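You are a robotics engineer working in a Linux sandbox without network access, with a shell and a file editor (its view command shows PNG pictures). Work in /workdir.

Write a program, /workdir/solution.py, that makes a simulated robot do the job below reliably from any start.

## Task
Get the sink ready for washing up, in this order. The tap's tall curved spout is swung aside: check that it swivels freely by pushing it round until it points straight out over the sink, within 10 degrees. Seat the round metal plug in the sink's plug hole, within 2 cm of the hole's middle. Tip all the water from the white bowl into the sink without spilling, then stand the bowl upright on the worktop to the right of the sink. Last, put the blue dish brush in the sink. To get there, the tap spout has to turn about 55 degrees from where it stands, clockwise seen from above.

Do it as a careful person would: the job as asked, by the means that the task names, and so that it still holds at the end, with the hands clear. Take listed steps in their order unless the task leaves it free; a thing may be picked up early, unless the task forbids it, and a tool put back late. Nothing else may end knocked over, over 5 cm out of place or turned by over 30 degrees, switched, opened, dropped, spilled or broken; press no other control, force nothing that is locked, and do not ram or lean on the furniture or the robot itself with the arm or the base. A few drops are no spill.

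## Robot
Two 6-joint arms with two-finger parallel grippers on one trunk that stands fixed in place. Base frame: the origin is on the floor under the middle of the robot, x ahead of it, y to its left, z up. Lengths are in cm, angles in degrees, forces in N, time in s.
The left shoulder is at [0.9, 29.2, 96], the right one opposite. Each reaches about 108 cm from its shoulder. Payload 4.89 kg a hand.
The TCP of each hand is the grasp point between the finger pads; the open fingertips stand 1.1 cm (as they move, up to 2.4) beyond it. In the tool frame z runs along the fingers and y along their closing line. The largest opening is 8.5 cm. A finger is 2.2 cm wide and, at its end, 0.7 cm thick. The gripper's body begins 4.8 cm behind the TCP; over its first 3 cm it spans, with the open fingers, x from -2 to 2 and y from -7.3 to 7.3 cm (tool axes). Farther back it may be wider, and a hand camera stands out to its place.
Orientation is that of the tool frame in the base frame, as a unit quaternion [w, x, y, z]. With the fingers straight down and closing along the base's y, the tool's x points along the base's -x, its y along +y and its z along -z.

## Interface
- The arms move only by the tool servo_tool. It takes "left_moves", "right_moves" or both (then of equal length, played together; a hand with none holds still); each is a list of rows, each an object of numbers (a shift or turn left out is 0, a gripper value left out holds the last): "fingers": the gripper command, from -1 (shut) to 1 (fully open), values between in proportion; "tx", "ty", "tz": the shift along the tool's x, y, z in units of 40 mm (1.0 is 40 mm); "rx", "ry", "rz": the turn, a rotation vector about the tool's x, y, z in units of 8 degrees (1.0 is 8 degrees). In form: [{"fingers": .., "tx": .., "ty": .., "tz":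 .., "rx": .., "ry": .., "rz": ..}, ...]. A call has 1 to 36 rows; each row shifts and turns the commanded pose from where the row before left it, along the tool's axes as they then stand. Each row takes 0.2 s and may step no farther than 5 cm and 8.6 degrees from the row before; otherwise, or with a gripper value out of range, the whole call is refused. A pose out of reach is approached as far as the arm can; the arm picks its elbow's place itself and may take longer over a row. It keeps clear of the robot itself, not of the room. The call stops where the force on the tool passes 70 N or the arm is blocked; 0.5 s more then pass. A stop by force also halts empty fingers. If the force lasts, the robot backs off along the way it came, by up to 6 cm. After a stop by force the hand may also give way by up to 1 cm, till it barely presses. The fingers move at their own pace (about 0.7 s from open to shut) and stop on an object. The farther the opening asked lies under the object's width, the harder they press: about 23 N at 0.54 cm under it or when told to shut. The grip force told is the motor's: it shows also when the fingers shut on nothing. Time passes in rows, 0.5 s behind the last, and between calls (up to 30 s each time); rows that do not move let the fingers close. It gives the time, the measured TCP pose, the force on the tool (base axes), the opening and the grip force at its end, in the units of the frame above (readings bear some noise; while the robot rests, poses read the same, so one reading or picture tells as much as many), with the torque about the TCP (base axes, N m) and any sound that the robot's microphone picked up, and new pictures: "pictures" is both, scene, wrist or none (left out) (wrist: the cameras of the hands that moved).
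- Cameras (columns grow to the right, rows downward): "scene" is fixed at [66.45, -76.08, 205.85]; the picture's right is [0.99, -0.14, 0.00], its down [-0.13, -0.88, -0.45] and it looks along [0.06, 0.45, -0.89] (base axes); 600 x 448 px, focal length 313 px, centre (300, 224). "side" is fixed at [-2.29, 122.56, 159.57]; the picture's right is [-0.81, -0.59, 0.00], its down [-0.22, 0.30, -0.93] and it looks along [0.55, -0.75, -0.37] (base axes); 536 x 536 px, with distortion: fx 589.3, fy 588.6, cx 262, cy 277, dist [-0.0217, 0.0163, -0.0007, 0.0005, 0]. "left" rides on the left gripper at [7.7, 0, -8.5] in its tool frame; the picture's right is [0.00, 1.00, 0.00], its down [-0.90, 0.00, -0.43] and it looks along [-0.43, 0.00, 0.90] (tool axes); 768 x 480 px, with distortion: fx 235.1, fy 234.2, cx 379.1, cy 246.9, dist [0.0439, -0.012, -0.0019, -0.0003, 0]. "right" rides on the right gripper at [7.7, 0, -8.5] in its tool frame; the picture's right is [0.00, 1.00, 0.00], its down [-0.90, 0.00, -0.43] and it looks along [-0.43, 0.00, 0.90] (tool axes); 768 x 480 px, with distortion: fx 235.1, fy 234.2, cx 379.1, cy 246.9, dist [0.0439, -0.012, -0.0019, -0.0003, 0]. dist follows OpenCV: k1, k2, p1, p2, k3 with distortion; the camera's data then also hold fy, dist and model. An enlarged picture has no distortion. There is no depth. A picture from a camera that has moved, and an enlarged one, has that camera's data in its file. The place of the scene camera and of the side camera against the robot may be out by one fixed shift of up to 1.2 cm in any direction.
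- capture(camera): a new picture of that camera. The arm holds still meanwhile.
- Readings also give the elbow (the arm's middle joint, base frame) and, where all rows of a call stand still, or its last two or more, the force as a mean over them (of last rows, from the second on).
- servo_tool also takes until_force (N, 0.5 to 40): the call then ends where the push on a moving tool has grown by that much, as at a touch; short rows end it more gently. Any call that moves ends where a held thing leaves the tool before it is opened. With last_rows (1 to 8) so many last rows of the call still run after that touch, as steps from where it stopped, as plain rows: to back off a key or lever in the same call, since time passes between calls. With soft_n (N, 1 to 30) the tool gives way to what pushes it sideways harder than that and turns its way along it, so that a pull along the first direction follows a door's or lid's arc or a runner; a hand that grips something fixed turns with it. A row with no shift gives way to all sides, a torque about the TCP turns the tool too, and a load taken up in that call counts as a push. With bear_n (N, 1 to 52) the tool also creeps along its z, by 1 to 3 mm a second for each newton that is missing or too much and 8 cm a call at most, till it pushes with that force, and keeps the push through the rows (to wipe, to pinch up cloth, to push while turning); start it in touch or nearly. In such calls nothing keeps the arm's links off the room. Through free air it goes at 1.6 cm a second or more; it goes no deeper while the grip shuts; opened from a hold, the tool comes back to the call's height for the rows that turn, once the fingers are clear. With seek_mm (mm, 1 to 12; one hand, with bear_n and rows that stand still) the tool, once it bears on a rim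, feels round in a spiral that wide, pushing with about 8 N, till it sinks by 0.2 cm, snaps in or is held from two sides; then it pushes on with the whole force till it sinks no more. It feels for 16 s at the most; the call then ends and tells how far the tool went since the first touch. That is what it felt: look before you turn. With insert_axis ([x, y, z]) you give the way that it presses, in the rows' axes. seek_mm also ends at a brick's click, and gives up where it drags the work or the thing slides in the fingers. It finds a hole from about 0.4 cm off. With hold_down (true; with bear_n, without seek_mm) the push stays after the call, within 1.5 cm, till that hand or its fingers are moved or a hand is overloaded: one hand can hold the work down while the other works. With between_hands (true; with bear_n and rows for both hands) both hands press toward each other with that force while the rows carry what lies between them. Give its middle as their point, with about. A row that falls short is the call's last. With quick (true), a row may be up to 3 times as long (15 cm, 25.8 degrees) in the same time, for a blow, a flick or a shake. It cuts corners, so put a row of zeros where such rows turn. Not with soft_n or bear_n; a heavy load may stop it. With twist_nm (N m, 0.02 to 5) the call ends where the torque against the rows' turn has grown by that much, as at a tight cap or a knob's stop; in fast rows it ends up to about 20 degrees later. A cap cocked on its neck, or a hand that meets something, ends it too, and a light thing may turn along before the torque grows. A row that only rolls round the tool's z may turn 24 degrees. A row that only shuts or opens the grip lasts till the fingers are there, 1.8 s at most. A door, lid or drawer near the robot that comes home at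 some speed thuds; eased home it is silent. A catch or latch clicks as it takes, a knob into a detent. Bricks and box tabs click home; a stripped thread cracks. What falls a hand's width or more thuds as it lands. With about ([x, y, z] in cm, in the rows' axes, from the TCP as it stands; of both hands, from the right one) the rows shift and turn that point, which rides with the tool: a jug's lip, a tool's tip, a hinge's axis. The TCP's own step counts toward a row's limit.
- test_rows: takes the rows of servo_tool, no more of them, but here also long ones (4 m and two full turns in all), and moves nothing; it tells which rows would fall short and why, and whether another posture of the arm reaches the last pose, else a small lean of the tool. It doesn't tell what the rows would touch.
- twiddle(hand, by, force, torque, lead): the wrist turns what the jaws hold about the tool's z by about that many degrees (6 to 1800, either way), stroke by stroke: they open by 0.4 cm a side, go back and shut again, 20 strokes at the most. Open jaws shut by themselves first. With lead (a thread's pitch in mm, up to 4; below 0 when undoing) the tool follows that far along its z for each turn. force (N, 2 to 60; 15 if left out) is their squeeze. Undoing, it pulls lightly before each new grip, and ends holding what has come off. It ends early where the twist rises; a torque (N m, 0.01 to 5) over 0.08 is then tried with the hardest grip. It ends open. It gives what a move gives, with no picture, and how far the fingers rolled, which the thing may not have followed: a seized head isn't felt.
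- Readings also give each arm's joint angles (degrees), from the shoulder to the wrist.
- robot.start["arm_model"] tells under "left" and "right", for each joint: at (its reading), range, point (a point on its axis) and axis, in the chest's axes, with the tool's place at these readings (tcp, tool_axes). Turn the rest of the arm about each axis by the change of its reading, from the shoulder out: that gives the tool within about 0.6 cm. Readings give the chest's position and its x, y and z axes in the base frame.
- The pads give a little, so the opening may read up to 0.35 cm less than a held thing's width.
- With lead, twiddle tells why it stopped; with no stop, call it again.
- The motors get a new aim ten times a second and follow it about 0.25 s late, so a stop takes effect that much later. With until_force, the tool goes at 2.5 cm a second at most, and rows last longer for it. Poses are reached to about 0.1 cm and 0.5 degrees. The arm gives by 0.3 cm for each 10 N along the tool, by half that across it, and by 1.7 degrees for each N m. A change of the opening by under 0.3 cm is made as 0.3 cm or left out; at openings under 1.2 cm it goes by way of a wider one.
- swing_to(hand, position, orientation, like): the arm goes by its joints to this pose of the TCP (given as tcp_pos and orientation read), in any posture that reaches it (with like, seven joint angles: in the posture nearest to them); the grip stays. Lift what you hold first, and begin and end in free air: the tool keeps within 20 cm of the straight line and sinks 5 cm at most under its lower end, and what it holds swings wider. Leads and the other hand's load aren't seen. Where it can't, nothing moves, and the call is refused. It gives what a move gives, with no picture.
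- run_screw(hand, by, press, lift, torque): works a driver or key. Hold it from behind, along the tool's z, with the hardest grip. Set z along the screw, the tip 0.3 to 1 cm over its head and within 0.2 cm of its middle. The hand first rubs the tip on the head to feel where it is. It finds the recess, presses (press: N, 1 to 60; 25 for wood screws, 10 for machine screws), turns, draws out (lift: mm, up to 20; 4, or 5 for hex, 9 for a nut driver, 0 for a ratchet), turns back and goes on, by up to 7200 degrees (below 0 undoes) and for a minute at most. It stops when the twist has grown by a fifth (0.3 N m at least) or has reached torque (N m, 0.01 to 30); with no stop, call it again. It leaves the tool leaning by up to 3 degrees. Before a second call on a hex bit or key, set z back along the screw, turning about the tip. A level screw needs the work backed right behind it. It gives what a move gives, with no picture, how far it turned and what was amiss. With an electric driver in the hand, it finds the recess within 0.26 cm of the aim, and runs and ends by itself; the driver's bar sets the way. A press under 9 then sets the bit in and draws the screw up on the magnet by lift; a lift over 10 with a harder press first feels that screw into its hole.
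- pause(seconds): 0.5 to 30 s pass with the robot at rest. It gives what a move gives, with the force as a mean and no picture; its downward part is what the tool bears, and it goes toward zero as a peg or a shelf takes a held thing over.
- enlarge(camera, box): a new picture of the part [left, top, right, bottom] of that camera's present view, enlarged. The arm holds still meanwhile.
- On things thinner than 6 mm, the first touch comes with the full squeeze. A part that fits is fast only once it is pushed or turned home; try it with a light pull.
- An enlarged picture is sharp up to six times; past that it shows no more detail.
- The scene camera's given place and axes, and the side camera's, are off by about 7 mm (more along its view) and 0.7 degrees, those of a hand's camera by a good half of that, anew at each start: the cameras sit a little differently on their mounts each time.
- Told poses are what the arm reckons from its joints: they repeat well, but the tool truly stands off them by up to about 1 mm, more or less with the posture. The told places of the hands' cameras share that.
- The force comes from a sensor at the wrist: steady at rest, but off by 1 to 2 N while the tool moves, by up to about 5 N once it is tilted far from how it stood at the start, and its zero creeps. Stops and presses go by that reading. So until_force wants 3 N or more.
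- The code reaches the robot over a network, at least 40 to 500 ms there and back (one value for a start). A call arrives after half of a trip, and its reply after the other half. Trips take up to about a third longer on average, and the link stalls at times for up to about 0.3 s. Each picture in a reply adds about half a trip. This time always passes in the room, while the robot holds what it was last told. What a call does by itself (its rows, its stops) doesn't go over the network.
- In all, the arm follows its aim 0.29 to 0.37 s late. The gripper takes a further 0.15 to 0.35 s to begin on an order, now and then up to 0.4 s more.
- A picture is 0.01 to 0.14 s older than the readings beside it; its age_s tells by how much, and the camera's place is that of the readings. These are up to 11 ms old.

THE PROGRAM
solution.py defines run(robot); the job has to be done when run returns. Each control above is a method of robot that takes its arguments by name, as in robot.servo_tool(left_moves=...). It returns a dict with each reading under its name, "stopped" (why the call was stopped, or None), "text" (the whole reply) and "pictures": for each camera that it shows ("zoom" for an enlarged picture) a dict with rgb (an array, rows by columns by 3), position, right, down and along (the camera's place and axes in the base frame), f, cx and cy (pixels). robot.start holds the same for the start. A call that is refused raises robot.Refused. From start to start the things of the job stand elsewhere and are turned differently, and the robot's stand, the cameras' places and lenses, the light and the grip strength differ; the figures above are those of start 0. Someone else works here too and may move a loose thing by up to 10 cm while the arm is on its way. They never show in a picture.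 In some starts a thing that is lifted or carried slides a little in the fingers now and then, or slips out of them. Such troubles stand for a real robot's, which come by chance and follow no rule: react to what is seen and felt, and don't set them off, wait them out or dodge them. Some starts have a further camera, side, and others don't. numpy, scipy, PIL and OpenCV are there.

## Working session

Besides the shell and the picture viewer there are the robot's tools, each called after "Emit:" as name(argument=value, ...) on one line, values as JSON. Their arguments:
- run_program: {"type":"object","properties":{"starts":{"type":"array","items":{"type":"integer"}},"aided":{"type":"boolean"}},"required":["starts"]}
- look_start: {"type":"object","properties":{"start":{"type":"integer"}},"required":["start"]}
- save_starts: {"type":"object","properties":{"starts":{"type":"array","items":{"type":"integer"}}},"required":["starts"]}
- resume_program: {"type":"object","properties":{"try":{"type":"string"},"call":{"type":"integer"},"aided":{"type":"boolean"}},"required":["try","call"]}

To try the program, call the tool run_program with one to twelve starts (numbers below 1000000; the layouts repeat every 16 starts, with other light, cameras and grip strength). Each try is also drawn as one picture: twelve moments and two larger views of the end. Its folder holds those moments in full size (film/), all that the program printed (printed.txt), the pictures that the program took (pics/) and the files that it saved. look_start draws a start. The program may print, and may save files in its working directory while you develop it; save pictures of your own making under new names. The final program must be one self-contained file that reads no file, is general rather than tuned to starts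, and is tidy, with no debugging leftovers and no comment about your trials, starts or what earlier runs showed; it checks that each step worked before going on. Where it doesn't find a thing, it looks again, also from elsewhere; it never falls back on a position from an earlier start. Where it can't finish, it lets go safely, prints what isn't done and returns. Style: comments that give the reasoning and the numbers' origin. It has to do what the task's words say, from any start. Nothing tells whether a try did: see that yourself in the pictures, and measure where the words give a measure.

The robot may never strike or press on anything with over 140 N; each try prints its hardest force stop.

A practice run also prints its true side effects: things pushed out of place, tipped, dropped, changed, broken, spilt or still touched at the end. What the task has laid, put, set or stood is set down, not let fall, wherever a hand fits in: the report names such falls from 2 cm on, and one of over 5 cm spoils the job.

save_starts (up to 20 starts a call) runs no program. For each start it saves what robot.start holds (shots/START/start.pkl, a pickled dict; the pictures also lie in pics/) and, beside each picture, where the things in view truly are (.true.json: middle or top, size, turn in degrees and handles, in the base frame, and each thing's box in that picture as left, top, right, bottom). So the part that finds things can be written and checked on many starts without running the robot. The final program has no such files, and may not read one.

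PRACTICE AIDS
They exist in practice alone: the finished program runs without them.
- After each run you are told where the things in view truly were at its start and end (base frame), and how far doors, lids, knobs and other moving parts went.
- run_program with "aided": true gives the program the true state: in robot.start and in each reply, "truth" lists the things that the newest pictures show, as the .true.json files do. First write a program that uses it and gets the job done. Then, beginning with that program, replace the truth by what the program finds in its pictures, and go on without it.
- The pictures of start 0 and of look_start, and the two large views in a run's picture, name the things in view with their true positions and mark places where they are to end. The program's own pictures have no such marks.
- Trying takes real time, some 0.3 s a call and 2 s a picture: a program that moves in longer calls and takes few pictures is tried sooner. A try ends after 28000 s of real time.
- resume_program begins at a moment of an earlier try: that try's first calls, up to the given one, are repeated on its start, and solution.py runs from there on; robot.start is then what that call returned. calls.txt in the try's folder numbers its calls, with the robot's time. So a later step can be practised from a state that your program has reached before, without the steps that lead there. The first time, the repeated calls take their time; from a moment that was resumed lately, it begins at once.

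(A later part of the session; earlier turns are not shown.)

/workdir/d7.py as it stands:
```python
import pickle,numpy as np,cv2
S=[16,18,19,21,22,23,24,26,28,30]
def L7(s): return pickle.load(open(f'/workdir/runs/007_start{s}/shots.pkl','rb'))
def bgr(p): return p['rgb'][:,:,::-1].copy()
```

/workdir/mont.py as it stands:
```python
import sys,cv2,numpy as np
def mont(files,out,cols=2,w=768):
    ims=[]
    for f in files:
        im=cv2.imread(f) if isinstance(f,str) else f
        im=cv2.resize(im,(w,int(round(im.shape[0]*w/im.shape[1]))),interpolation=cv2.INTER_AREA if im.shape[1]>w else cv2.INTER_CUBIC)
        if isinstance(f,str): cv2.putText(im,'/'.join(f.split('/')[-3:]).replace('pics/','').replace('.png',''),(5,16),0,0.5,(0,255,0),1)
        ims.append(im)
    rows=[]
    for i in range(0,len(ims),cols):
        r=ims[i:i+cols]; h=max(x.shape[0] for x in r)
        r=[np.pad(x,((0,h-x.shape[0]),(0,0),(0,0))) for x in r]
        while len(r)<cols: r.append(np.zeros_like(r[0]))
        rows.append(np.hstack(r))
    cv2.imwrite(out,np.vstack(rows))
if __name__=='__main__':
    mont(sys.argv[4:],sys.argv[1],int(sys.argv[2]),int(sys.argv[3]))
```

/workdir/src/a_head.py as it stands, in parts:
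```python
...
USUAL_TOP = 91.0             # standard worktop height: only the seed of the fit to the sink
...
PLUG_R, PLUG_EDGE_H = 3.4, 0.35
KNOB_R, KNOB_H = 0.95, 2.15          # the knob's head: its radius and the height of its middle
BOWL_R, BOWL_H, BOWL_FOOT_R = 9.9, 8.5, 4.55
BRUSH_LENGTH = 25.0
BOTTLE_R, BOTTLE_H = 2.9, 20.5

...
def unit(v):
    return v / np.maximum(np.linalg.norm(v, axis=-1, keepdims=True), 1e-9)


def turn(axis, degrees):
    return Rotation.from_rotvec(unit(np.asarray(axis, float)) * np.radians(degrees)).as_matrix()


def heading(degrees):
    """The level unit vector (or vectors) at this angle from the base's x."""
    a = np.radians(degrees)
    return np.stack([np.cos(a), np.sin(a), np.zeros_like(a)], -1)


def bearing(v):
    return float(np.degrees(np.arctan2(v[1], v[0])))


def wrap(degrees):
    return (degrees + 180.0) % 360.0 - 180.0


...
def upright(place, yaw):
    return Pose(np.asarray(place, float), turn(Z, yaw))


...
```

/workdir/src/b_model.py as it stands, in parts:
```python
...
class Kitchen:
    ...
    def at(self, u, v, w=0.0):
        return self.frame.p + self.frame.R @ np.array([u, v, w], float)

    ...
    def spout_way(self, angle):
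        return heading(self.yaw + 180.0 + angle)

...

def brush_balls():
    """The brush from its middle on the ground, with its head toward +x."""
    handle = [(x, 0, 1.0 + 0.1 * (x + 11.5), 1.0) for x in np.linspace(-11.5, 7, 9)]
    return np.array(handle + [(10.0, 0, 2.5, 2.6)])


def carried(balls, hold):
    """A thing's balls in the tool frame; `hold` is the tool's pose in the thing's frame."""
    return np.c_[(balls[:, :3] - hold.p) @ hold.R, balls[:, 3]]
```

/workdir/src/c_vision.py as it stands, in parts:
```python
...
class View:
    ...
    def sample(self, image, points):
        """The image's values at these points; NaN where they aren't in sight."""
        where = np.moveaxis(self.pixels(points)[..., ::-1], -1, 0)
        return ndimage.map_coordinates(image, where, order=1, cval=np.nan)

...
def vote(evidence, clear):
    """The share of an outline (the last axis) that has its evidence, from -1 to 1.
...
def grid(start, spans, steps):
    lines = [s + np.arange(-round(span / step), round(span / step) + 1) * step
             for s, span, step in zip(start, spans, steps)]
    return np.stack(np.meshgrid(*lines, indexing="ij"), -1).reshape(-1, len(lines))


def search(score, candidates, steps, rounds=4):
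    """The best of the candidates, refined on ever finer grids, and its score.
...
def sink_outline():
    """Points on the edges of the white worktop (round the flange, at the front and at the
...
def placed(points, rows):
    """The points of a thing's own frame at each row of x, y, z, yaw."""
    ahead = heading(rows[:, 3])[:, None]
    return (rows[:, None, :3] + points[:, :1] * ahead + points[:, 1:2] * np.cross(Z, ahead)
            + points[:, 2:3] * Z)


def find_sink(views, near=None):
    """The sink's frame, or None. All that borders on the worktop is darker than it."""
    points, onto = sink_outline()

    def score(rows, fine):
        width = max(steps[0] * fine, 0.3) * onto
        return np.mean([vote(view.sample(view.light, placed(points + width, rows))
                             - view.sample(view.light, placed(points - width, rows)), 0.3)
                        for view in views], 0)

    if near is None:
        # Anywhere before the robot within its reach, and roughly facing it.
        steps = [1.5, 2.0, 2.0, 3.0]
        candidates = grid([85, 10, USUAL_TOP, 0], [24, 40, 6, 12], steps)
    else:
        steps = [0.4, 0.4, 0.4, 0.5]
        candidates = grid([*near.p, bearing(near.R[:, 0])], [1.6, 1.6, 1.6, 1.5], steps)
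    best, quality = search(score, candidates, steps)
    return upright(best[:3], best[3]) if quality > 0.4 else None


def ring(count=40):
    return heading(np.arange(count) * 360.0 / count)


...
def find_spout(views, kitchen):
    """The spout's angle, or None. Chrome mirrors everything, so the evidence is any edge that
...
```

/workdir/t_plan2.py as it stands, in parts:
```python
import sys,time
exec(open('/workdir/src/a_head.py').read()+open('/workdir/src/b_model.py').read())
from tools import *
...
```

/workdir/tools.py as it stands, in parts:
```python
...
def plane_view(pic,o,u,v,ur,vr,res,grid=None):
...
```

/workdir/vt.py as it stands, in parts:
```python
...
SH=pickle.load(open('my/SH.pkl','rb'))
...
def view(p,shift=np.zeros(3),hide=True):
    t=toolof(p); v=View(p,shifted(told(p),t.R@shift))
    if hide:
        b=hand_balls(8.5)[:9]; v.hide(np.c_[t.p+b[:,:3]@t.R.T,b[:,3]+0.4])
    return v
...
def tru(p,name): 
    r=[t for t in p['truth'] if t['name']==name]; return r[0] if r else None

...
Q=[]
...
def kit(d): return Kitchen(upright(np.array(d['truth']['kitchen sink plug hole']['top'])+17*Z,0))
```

```bash
cd /workdir && python3 - <<'E'
s=open('src/c_vision.py').read()
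a=s.index('def find_sink'); b=s.index('def ring')
s=s[:a]+'''def find_sink(view):
    """The sink's frame, or None. All that borders on the worktop is darker than it."""
    points, onto = sink_outline()

    def score(rows, fine):
        width = max(1.5 * fine, 0.3) * onto
        return vote(view.sample(view.light, placed(points + width, rows))
                    - view.sample(view.light, placed(points - width, rows)), 0.3)

    # Anywhere before the robot within its reach, and roughly facing it.
    steps = [1.5, 2.0, 2.0, 3.0]
    best, quality = search(score, grid([85, 10, USUAL_TOP, 0], [24, 40, 6, 12], steps), steps)
    return upright(best[:3], best[3]) if quality > 0.55 else None


'''+s[b:]
s+='''

def on_level(rows, z):
    return np.c_[rows[:, :2], np.full(len(rows), z)]


def best_place(score, places, step, least):
    """The best of these places, all on one level and `step` apart, refined; or None."""
    if not len(places):
        return None
    z = places[0, 2]
    best, quality = search(lambda rows, fine: score(on_level(rows, z)[:, None], fine),
                           places[:, :2], [step, step], 3)
    return np.r_[best, z] if quality > least else None


def find_plug(view, places):
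    """The middle of the plug's foot: a sharp round edge, darker inside, with a glinting knob."""
    rays = ring()
    # Points within the knob's outline, from whichever side it is seen.
    knob = np.concatenate([r * ring(8) for r in (0.4, 0.8)]) + KNOB_H * Z

    def score(middles, fine):
        edge = view.step(middles + PLUG_R * rays + PLUG_EDGE_H * Z, max(0.35 * fine, 0.12) * rays)
        return vote(edge, 0.15)

    return best_place(score, places, 0.4, 0.0)


def find_bowl(view, places):
    """The middle of the bowl's foot. White on white, only its rim shows: a thin line that is
    lighter than the wall inside it."""
    rays = ring(48)

    def score(middles, fine):
        rim, aside = middles + (BOWL_R - 0.15) * rays + BOWL_H * Z, max(0.7 * fine, 0.45) * rays
        inner, line, outer = (view.sample(view.light, rim + s * aside) for s in (-1, 0, 1))
        return vote(np.minimum(line - inner, line - outer + 0.02), 0.05)

    return best_place(score, places, 0.4, 0.0)


def brush_outline():
    """Points on the blue of the brush, and points clear of it, in the brush's frame."""
    x = np.linspace(-11.5, 7.0, 12)
    spine = np.c_[x, 0 * x, brush_height(x)]
    head = np.array([BRUSH_HEAD_X, 0, BRUSH_HEAD_H])
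    rays = heading(np.linspace(-135, 135, 10))
    points = np.concatenate([spine + s * brush_half_width(x)[:, None] * Y for s in (-1, 1)]
                            + [head + BRUSH_HEAD_R * rays] * 2 + [[[-12.4, 0, 0.8]] * 2])
    outward = np.concatenate([np.tile(s * Y, (len(x), 1)) for s in (-1, 1)]
                             + [rays] * 2 + [[-X] * 2])
    return points, outward


def find_brush(view, places):
    """The brush's frame (x toward its head), or None."""
    points, outward = brush_outline()
    blue = view.sample(view.blue, places + 2.2 * Z)
    places = places[blue > np.nanmedian(blue) + 0.3]
    if not len(places):
        return None

    def score(rows, fine):
        rows = np.c_[on_level(rows, places[0, 2]), rows[:, 2]]
        width = max(1.0 * fine, 0.4) * outward
        return vote(view.sample(view.blue, placed(points - width, rows))
                    - view.sample(view.blue, placed(points + width, rows)), 0.4)

    yaws = np.arange(0, 360, 5.0)
    candidates = np.c_[np.repeat(places[:, :2], len(yaws), 0), np.tile(yaws, len(places))]
    best, quality = search(score, candidates, [0.8, 0.8, 5.0])
    return upright([*best[:2], places[0, 2]], best[2]) if quality > 0.0 else None


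def find_bottle(view, places):
    """The middle of the bottle's foot: dark at the foot and over its label, green above."""
    def score(middles, fine):
        toward = unit((view.camera.p - middles) * [1, 1, 0])
        aside = np.cross(Z, toward)
        front = middles + BOTTLE_R * toward
        worktop = view.sample(view.light, front + 1.0 * toward)
        dark = [worktop - view.sample(view.light, front + h * Z + s * aside)
                for h in (0.6, 1.8, 12.0, 13.0) for s in (-1.0, 1.0)]
        green = [view.sample(view.green, middles + h * Z + s * aside) - view.sample(view.green, front + 1.0 * toward)
                 for h in (16.0, 17.5) for s in (-1.0, 1.0)]
        return vote(np.concatenate([np.hstack(dark) - 0.7, 3 * (np.hstack(green) - 0.12)], 1), 0.5)

    return best_place(score, places, 0.4, 0.0)
'''
open('src/c_vision.py','w').write(s)
s=open('src/a_head.py').read()
s=s.replace("BRUSH_LENGTH = 25.0\n","BRUSH_HEAD_X, BRUSH_HEAD_R, BRUSH_HEAD_H = 10.0, 2.1, 3.1    # from the middle of its 25 cm\n")
open('src/a_head.py','w').write(s)
s=open('src/b_model.py').read()
a=s.index('def brush_balls'); b=s.index('def carried')
s=s[:a]+'''def brush_height(x):
    """Of the middle of the handle, as the brush stands on its bristles and its tail."""
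    return np.interp(x, [-11.5, -6.5, 0.0, 5.0, 7.0], [0.8, 1.3, 2.4, 3.2, 3.3])


def brush_half_width(x):
    return np.interp(x, [-4.0, 0.5, 4.0, 8.0], [1.15, 0.85, 0.8, 1.0])


def brush_balls():
    """The brush from its middle on the ground, with its head toward +x."""
    handle = [(x, 0, brush_height(x), 1.0) for x in np.linspace(-11.5, 7, 9)]
    return np.array(handle + [(BRUSH_HEAD_X, 0, 2.5, 2.6)])


'''+s[b:]
open('src/b_model.py','w').write(s)
E
cat > t3.py <<'E'
from vt import *
def area(k,u,v,step): 
    g=grid([np.mean(u),np.mean(v)],[np.ptp(u)/2,np.ptp(v)/2],[step,step]); return k.frame.p+np.c_[g,np.zeros(len(g))]
def f2(x): return 'None' if x is None else ' '.join(f'{a:5.2f}' for a in x)
import sys
for s in S:
    d=L7(s); m=SH[s]; k=kit(d)
    V={n:view(d[n],m['L' if n in('sink','leftside','spout0','spout1','bowl','drain') else 'R']) for n in d if n not in('truth','lfingers','rfingers')}
    out=[]
    t=time.time()
    if 'spout' in sys.argv:
        for vs in (['spout0'],['spout1'],['spout0','spout1']):
            a,tot=find_spout([V[n] for n in vs],k); ang=np.arange(-100,100.1,.5); o=tot[np.abs(ang-a)>8]
            out.append(f'{a} {tot.max():.2f} next {o.max():.2f}@{ang[np.abs(ang-a)>8][o.argmax()]}')
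    for name,fn,tn,vs,reg,step in (('plug',find_plug,'plug',['sink','rightside','plug','plugz','brush'],((-34,26),(-75,-27)),.4),('bowl',find_bowl,'washing-up bowl',['sink','leftside','bowl'],((-34,20),(25,75)),.4),('brush',find_brush,'dish brush',['sink','rightside','brush'],((-34,26),(-75,-20)),.8),('bottle',find_bottle,None,['sink','rightside','spout1'],((-34,26),(-75,-27)),.4)):
        if name not in sys.argv: continue
        for n in vs:
            P=area(k,*reg,step); r=fn(V[n],P); q=Q[-1]
            T=tru(d[n],tn) or d['truth'].get(tn) if tn else {'centre':k.frame.p}
            if r is None: out.append('None'); continue
            p=r.p if name=='brush' else r
            e=(p-T['centre'])[:2]
            if name=='brush': e=np.r_[e@turn(Z,T['yaw'])[:2,:2],wrap(bearing(r.R[:,0])-T['yaw'])]
            fn(V[n],P[np.linalg.norm(P-p,axis=1)>(4 if name!='brush' else 9)])
            out.append(f'{f2(e)} q{q:.2f}/{Q[-1]:.2f}')
    print(s,' | '.join(out),round(time.time()-t,1))
E
for w in spout plug bowl brush bottle; do echo $w; python3 t3.py $w 2>&1 | grep -v -i warn; done
```

```text
spout
16 55.5 0.80 next 0.41@47.0 | 55.5 0.83 next 0.50@64.0 | 55.5 0.82 next 0.40@65.0 0.1
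18 19.0 0.76 next 0.50@27.5 | 54.0 0.64 next 0.53@62.5 | 53.5 0.53 next 0.42@19.0 0.1
19 48.5 0.78 next 0.52@21.0 | 57.5 0.79 next 0.58@66.0 | 54.0 0.69 next 0.50@62.5 0.1
21 55.5 0.75 next 0.43@15.0 | 56.5 0.81 next 0.46@65.0 | 56.5 0.78 next 0.40@48.0 0.1
22 51.5 0.81 next 0.48@43.0 | 57.0 0.84 next 0.58@65.5 | 54.0 0.80 next 0.55@62.5 0.1
23 53.5 0.83 next 0.52@45.0 | 56.5 0.83 next 0.67@65.0 | 54.0 0.80 next 0.52@62.5 0.1
24 52.5 0.84 next 0.52@44.0 | 56.5 0.85 next 0.68@65.0 | 54.5 0.80 next 0.54@63.0 0.1
26 51.5 0.75 next 0.58@18.0 | 57.5 0.79 next 0.47@66.0 | 53.5 0.74 next 0.42@44.5 0.1
28 54.5 0.76 next 0.41@15.0 | 55.0 0.82 next 0.49@63.5 | 55.0 0.79 next 0.38@46.5 0.1
30 17.5 0.73 next 0.51@51.5 | 53.5 0.67 next 0.47@62.0 | 53.0 0.58 next 0.42@17.0 0.1
plug
16 -0.20  0.35 q0.81/0.49 |  0.00 -0.15 q0.72/0.51 | -0.10 -0.10 q0.86/0.58 |  0.00 -0.10 q0.93/0.28 | -0.15  0.00 q0.80/0.41 1.1
18  0.45 -0.25 q0.83/0.37 | -1.15 -0.50 q0.72/0.55 | 24.55 -1.30 q0.75/0.90 | -0.50 -0.25 q0.93/0.25 | -0.20 -0.40 q0.83/0.35 1.1
19 -0.10 -0.50 q0.73/0.52 | -0.25 -0.40 q0.75/0.52 | -0.05 -0.15 q0.90/0.76 |  0.00 -0.10 q0.87/0.60 | 13.20 -5.80 q0.73/0.41 1.1
21 -0.35  0.45 q0.73/0.52 |  0.00 -0.05 q0.66/0.53 | -0.05  0.00 q0.87/0.72 |  0.10  0.10 q0.87/0.24 |  0.10 -0.20 q0.69/0.58 1.0
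22 -0.80  0.05 q0.84/0.60 | -0.70 -0.05 q0.75/0.44 | -0.35  0.00 q0.91/0.62 | -0.30  0.00 q0.93/0.29 | 12.40 -20.65 q0.46/0.64 1.1
23 -0.40 -0.20 q0.85/0.57 | 22.05 14.25 q0.71/0.76 | -0.30 -0.15 q0.90/0.73 | -0.20 -0.20 q0.94/0.63 | -0.50  0.15 q0.91/0.54 1.1
24 -0.70 -0.40 q0.79/0.54 |  0.10  0.10 q0.67/0.51 |  0.00  0.00 q0.83/0.59 |  0.10  0.05 q0.94/0.26 | -0.05  0.15 q0.76/0.43 1.1
26 -0.00 -0.45 q0.79/0.58 | -0.35  0.10 q0.85/0.52 | -0.15  0.05 q0.95/0.57 | -0.05  0.05 q0.95/0.47 | 23.35 10.90 q0.75/0.69 1.1
28 -0.35  0.05 q0.75/0.57 | -0.60 -0.25 q0.64/0.42 | -0.35 -0.15 q0.78/0.56 | -0.25 -0.15 q0.90/0.40 | -0.65  0.05 q0.78/0.47 1.0
30  0.50  0.05 q0.90/0.45 | -0.25  0.20 q0.76/0.48 | -0.30 -0.05 q0.91/0.72 | -0.20  0.00 q0.92/0.30 | -0.10  0.00 q0.81/0.55 1.0
bowl
16 -0.25 -0.05 q0.82/0.08 | -0.20 -0.05 q0.78/0.14 |  0.05  0.00 q0.86/0.07 0.9
18 -0.20 -0.05 q0.73/0.12 |  0.30 -0.20 q0.57/0.12 | -0.05  0.10 q0.76/0.18 1.0
19 -0.00 -0.75 q0.32/0.08 | -0.10 -0.55 q0.74/0.12 | -5.70 -0.60 q0.15/0.19 1.2
21 -0.20  0.05 q0.70/0.12 | -0.10 -0.00 q0.58/0.09 | -0.00 -0.05 q0.80/0.08 1.2
22 -0.05 -0.45 q0.73/0.12 | -0.15 -0.35 q0.52/0.11 | -0.05 -0.05 q0.73/0.10 1.0
23 -0.20 -0.55 q0.81/0.10 | -0.20 -0.40 q0.76/0.16 |  0.00 -0.15 q0.88/0.13 1.0
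24  0.25 -0.45 q0.82/0.11 | -0.05 -0.45 q0.79/0.15 |  0.25 -0.10 q0.62/0.17 1.0
26 -0.05 -0.35 q0.53/0.12 |  0.05 -0.45 q0.66/0.10 |  0.20  0.05 q0.59/0.15 1.0
28 -0.45 -0.20 q0.63/0.12 | -0.30 -0.20 q0.72/0.14 | -0.05  0.00 q0.75/0.09 1.0
30 -0.10 -0.15 q0.90/0.13 |  0.30 -0.15 q0.81/0.11 |  0.05  0.30 q0.63/0.12 1.1
brush
16 -0.42  0.26 -0.31 q0.81/0.37 | -0.23 -0.22 -0.62 q0.81/0.38 | -0.24 -0.07 -0.62 q0.90/0.63 0.3
18  0.05  0.25  0.06 q0.88/0.40 |  0.06 -0.70 -0.25 q0.87/0.32 |  0.10 -0.15 -0.56 q0.89/0.47 0.2
19 -0.12  0.39 -0.44 q0.82/0.36 | -0.31  0.18  0.19 q0.86/0.30 | -0.25 -0.01 -0.12 q0.91/0.43 0.2
21 -0.52 -0.75  0.31 q0.70/0.42 | -0.36 -0.05 -0.00 q0.83/0.36 | -0.40 -0.15 -0.31 q0.92/0.45 0.2
22 -1.11  0.31 -1.12 q0.65/0.45 | -0.84  0.14 -0.50 q0.80/0.36 | -0.57 -0.02 -0.81 q0.90/0.55 0.2
23 -0.45  0.23 -0.06 q0.91/0.41 | -0.49  0.30  0.25 q0.86/0.34 | -0.13  0.09  0.25 q0.91/0.38 0.2
24 -0.73 -0.45 -0.31 q0.84/0.33 | -0.18 -0.08  0.31 q0.74/0.26 | -0.22  0.01  0.31 q0.89/0.37 0.3
26 -0.22 -0.32 -0.56 q0.81/0.32 | -0.49 -0.09 -0.88 q0.81/0.36 | -0.35 -0.05 -0.56 q0.91/0.36 0.3
28 -0.07 -0.08  0.12 q0.80/0.35 | -0.08  0.34  0.12 q0.81/0.30 | -0.04  0.09 -0.19 q0.90/0.39 0.2
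30 -0.91 -0.26 -0.88 q0.73/0.56 | -0.08 -0.28 -0.25 q0.85/0.32 | -0.12 -0.14 -0.88 q0.91/0.39 0.2
bottle
16 None | 22.90 -38.95 q0.76/0.19 | 22.35 -39.20 q0.84/0.48 0.2
18 22.80 -40.60 q0.28/0.00 | 20.75 -39.55 q0.70/0.19 | 23.30 -40.10 q0.87/0.52 0.2
19 10.20 -40.55 q0.59/0.20 | 10.35 -39.05 q0.71/0.19 |  9.90 -39.45 q0.86/0.06 0.2
21 11.90 -39.05 q0.36/0.16 | 12.45 -38.95 q0.68/0.16 | 12.35 -39.20 q0.84/0.33 0.2
22 11.30 -40.05 q0.41/0.12 | 11.35 -39.00 q0.74/0.20 | 11.15 -39.10 q0.85/0.26 0.2
23  1.90 -39.45 q0.78/0.26 |  1.70 -39.35 q0.67/0.11 |  6.55 -44.20 q0.21/0.03 0.2
24 22.25 -40.35 q0.39/0.02 | 23.30 -38.60 q0.70/0.11 | 21.60 -38.90 q0.85/0.46 0.2
26  9.50 -39.60 q0.84/0.36 |  8.45 -39.05 q0.74/0.06 |  8.45 -39.65 q0.86/0.08 0.2
28 11.65 -40.00 q0.72/0.39 | 11.70 -39.05 q0.62/0.09 | 11.70 -39.20 q0.85/0.27 0.2
30 11.80 -39.10 q0.87/0.41 | 10.40 -38.90 q0.72/0.20 | 10.80 -39.90 q0.88/0.25 0.2
```

```bash
cd /workdir && cat > t4.py <<'E'
from vt import *
from tools import plane_view
from mont import mont
ims=[]
for s,n in ((18,'spout0'),(18,'spout1'),(24,'spout0'),(24,'spout1')):
    d=L7(s); k=kit(d); p=dict(d[n]); p['position']=view(p,SH[s]['L']).camera.p
    im=plane_view(p,k.at(20.5,0),k.spout_way(55),Z,(-5,25),(10,40),0.06,grid=5)
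    for a in np.radians(np.arange(0,181,15)): cv2.circle(im,(int((5+9.5-9.5*np.cos(a))/.06),int((40-25.2-9.5*np.sin(a))/.06)),2,(0,0,255),-1)
    ims.append(im)
for s,n in ((19,'bowl'),(19,'sink'),(24,'bowl'),(30,'bowl')):
    d=L7(s); k=kit(d); p=dict(d[n]); p['position']=view(p,SH[s]['L']).camera.p
    c=np.array(tru(p,'washing-up bowl')['centre']); c[2]=99.5
    im=plane_view(p,c,[0,-1,0],[1,0,0],(-15,15),(-15,15),0.06)
    for a in np.radians(np.arange(0,360,30)): cv2.circle(im,(int((15+9.75*np.cos(a))/.06),int((15+9.75*np.sin(a))/.06)),1,(0,0,255),-1)
    ims.append(im)
for s,n in ((18,'plug'),(23,'rightside'),(19,'brush'),(26,'brush')):
    ims.append(bgr(L7(s)[n]))
mont(ims,'my/a.png',4,500)
E
python3 t4.py
```

```text
(no output)
```

View /workdir/my/a.png

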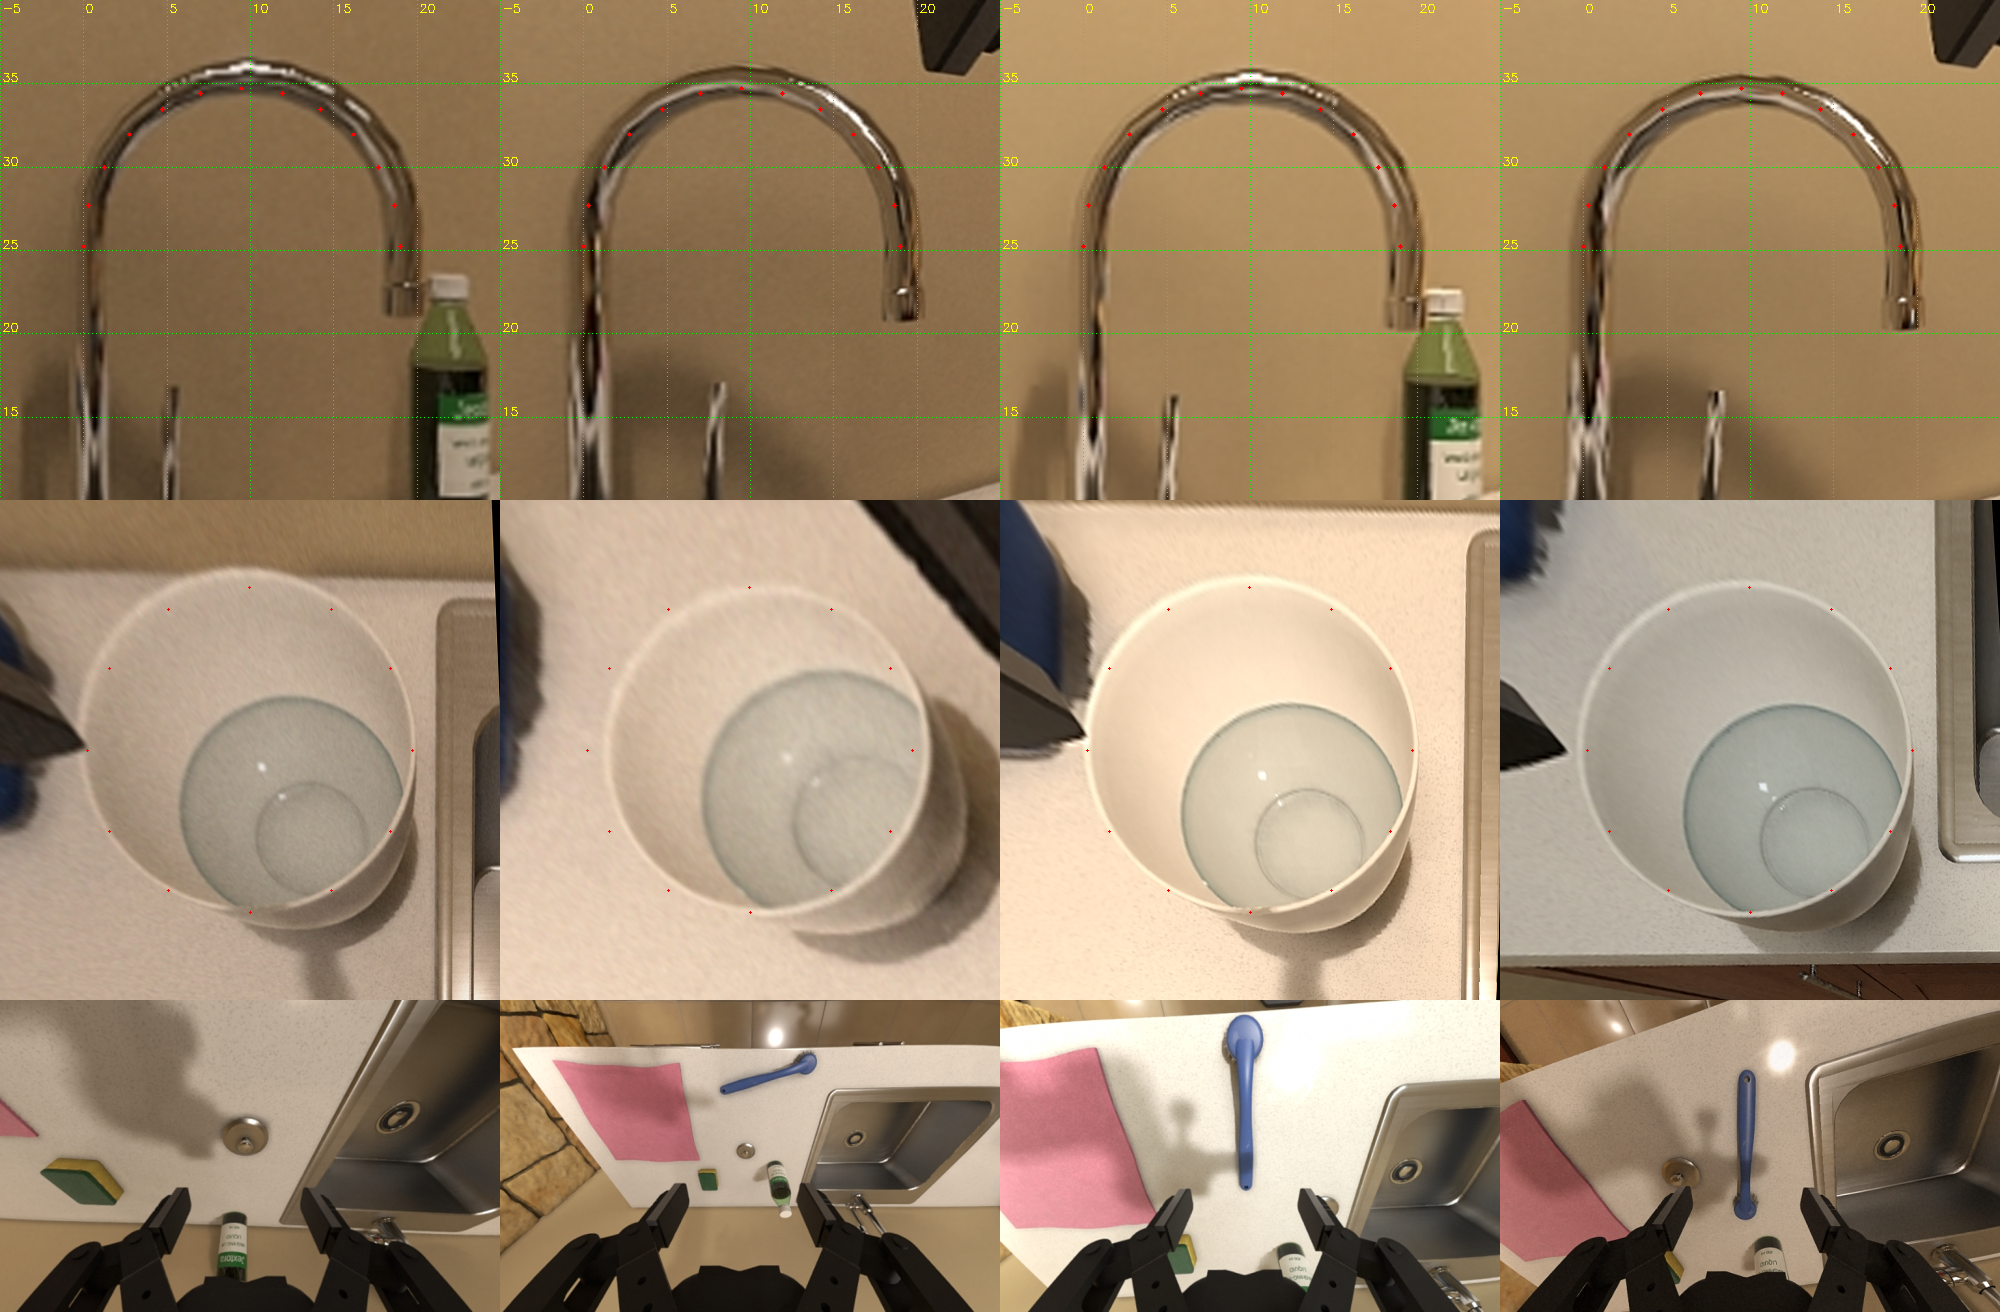

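```bash
cd /workdir && cat > t5.py <<'E'
from vt import *
from tools import plane_view
from mont import mont
ims=[]
for n in ('sink','rightside','plug','plugz'):
  for s in S:
    d=L7(s); k=kit(d); p=dict(d[n]); v=view(p,SH[s]['L' if n=='sink' else 'R']); p['position']=v.camera.p
    c=np.array((tru(p,'plug') or d['truth']['plug'])['centre']); c[2]=91.35
    im=plane_view(p,c,[0,-1,0],[1,0,0],(-6,6),(-6,6),0.06); ims.append(im)
    f=lambda I,r: v.sample(I,c+r*ring())
    print(n,s,*[np.round(np.nanpercentile(f(I,2.2)-np.nanmedian(f(I,4.5)),[10,50,90]),2) for I in(v.light,v.blue,v.green)])
mont(ims,'my/a.png',10,200)
E
python3 t5.py
```

```text
sink 16 [-0.72 -0.67 -0.52] [-0.31 -0.28 -0.21] [0.03 0.04 0.05]
sink 18 [-0.88 -0.65 -0.33] [-0.39 -0.28 -0.09] [0.01 0.04 0.06]
sink 19 [-0.65 -0.56 -0.31] [-0.27 -0.21 -0.07] [0.01 0.03 0.04]
sink 21 [-0.67 -0.65 -0.57] [-0.32 -0.26 -0.22] [0.03 0.04 0.05]
sink 22 [-0.78 -0.64 -0.55] [-0.33 -0.27 -0.22] [0.03 0.04 0.05]
sink 23 [-0.76 -0.63 -0.46] [-0.36 -0.29 -0.18] [0.02 0.05 0.05]
sink 24 [-0.73 -0.62 -0.52] [-0.3  -0.22 -0.16] [0.03 0.04 0.05]
sink 26 [-0.93 -0.68 -0.42] [-0.6  -0.31 -0.08] [0.01 0.04 0.1 ]
sink 28 [-0.68 -0.62 -0.45] [-0.32 -0.28 -0.14] [0.02 0.04 0.05]
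sink 30 [-1.04 -0.74 -0.44] [-0.58 -0.27 -0.1 ] [0.   0.03 0.09]
rightside 16 [-0.7  -0.59 -0.44] [-0.3  -0.22 -0.13] [0.02 0.04 0.05]
rightside 18 [-0.64 -0.54 -0.4 ] [-0.28 -0.21 -0.12] [0.02 0.03 0.04]
rightside 19 [-0.64 -0.55 -0.36] [-0.27 -0.24 -0.1 ] [0.02 0.04 0.04]
rightside 21 [-0.61 -0.54 -0.05] [-0.26 -0.23  0.01] [0.   0.04 0.05]
rightside 22 [-0.63 -0.57 -0.43] [-0.29 -0.24 -0.16] [0.02 0.04 0.05]
rightside 23 [-0.64 -0.59 -0.5 ] [-0.3  -0.24 -0.2 ] [0.03 0.04 0.05]
rightside 24 [-0.66 -0.6  -0.39] [-0.25 -0.2  -0.07] [0.01 0.04 0.05]
rightside 26 [-0.7  -0.59 -0.44] [-0.32 -0.25 -0.14] [0.01 0.03 0.05]
rightside 28 [-0.64 -0.59 -0.5 ] [-0.29 -0.23 -0.18] [0.03 0.03 0.04]
rightside 30 [-0.63 -0.54 -0.31] [-0.29 -0.25 -0.05] [0.   0.04 0.05]
plug 16 [-0.67 -0.56 -0.47] [-0.32 -0.26 -0.18] [0.03 0.04 0.05]
plug 18 [-0.67 -0.6  -0.53] [-0.32 -0.3  -0.25] [0.04 0.05 0.06]
plug 19 [-0.62 -0.53 -0.45] [-0.29 -0.28 -0.23] [0.04 0.05 0.05]
plug 21 [-0.63 -0.53 -0.47] [-0.3  -0.27 -0.19] [0.04 0.05 0.05]
plug 22 [-0.64 -0.57 -0.48] [-0.33 -0.29 -0.25] [0.04 0.05 0.05]
plug 23 [-0.65 -0.58 -0.49] [-0.33 -0.29 -0.25] [0.04 0.05 0.06]
plug 24 [-0.7  -0.6  -0.44] [-0.32 -0.27 -0.15] [0.03 0.05 0.06]
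plug 26 [-0.74 -0.58 -0.49] [-0.36 -0.32 -0.28] [0.04 0.05 0.06]
plug 28 [-0.64 -0.55 -0.48] [-0.32 -0.29 -0.22] [0.03 0.05 0.05]
plug 30 [-0.66 -0.57 -0.43] [-0.32 -0.29 -0.26] [0.04 0.05 0.06]
plugz 16 [-0.67 -0.58 -0.51] [-0.31 -0.26 -0.18] [0.03 0.04 0.05]
plugz 18 [-0.65 -0.61 -0.5 ] [-0.31 -0.29 -0.27] [0.04 0.05 0.06]
plugz 19 [-0.61 -0.55 -0.48] [-0.3  -0.28 -0.23] [0.04 0.05 0.06]
plugz 21 [-0.65 -0.57 -0.49] [-0.3  -0.28 -0.16] [0.04 0.05 0.05]
plugz 22 [-0.63 -0.58 -0.48] [-0.33 -0.31 -0.23] [0.04 0.05 0.06]
plugz 23 [-0.65 -0.6  -0.52] [-0.32 -0.3  -0.28] [0.04 0.05 0.06]
plugz 24 [-0.71 -0.64 -0.51] [-0.32 -0.28 -0.13] [0.03 0.05 0.07]
plugz 26 [-0.81 -0.59 -0.5 ] [-0.35 -0.3  -0.27] [0.05 0.05 0.07]
plugz 28 [-0.62 -0.56 -0.5 ] [-0.31 -0.29 -0.24] [0.04 0.05 0.05]
plugz 30 [-0.65 -0.57 -0.4 ] [-0.33 -0.31 -0.27] [0.04 0.05 0.06]
```

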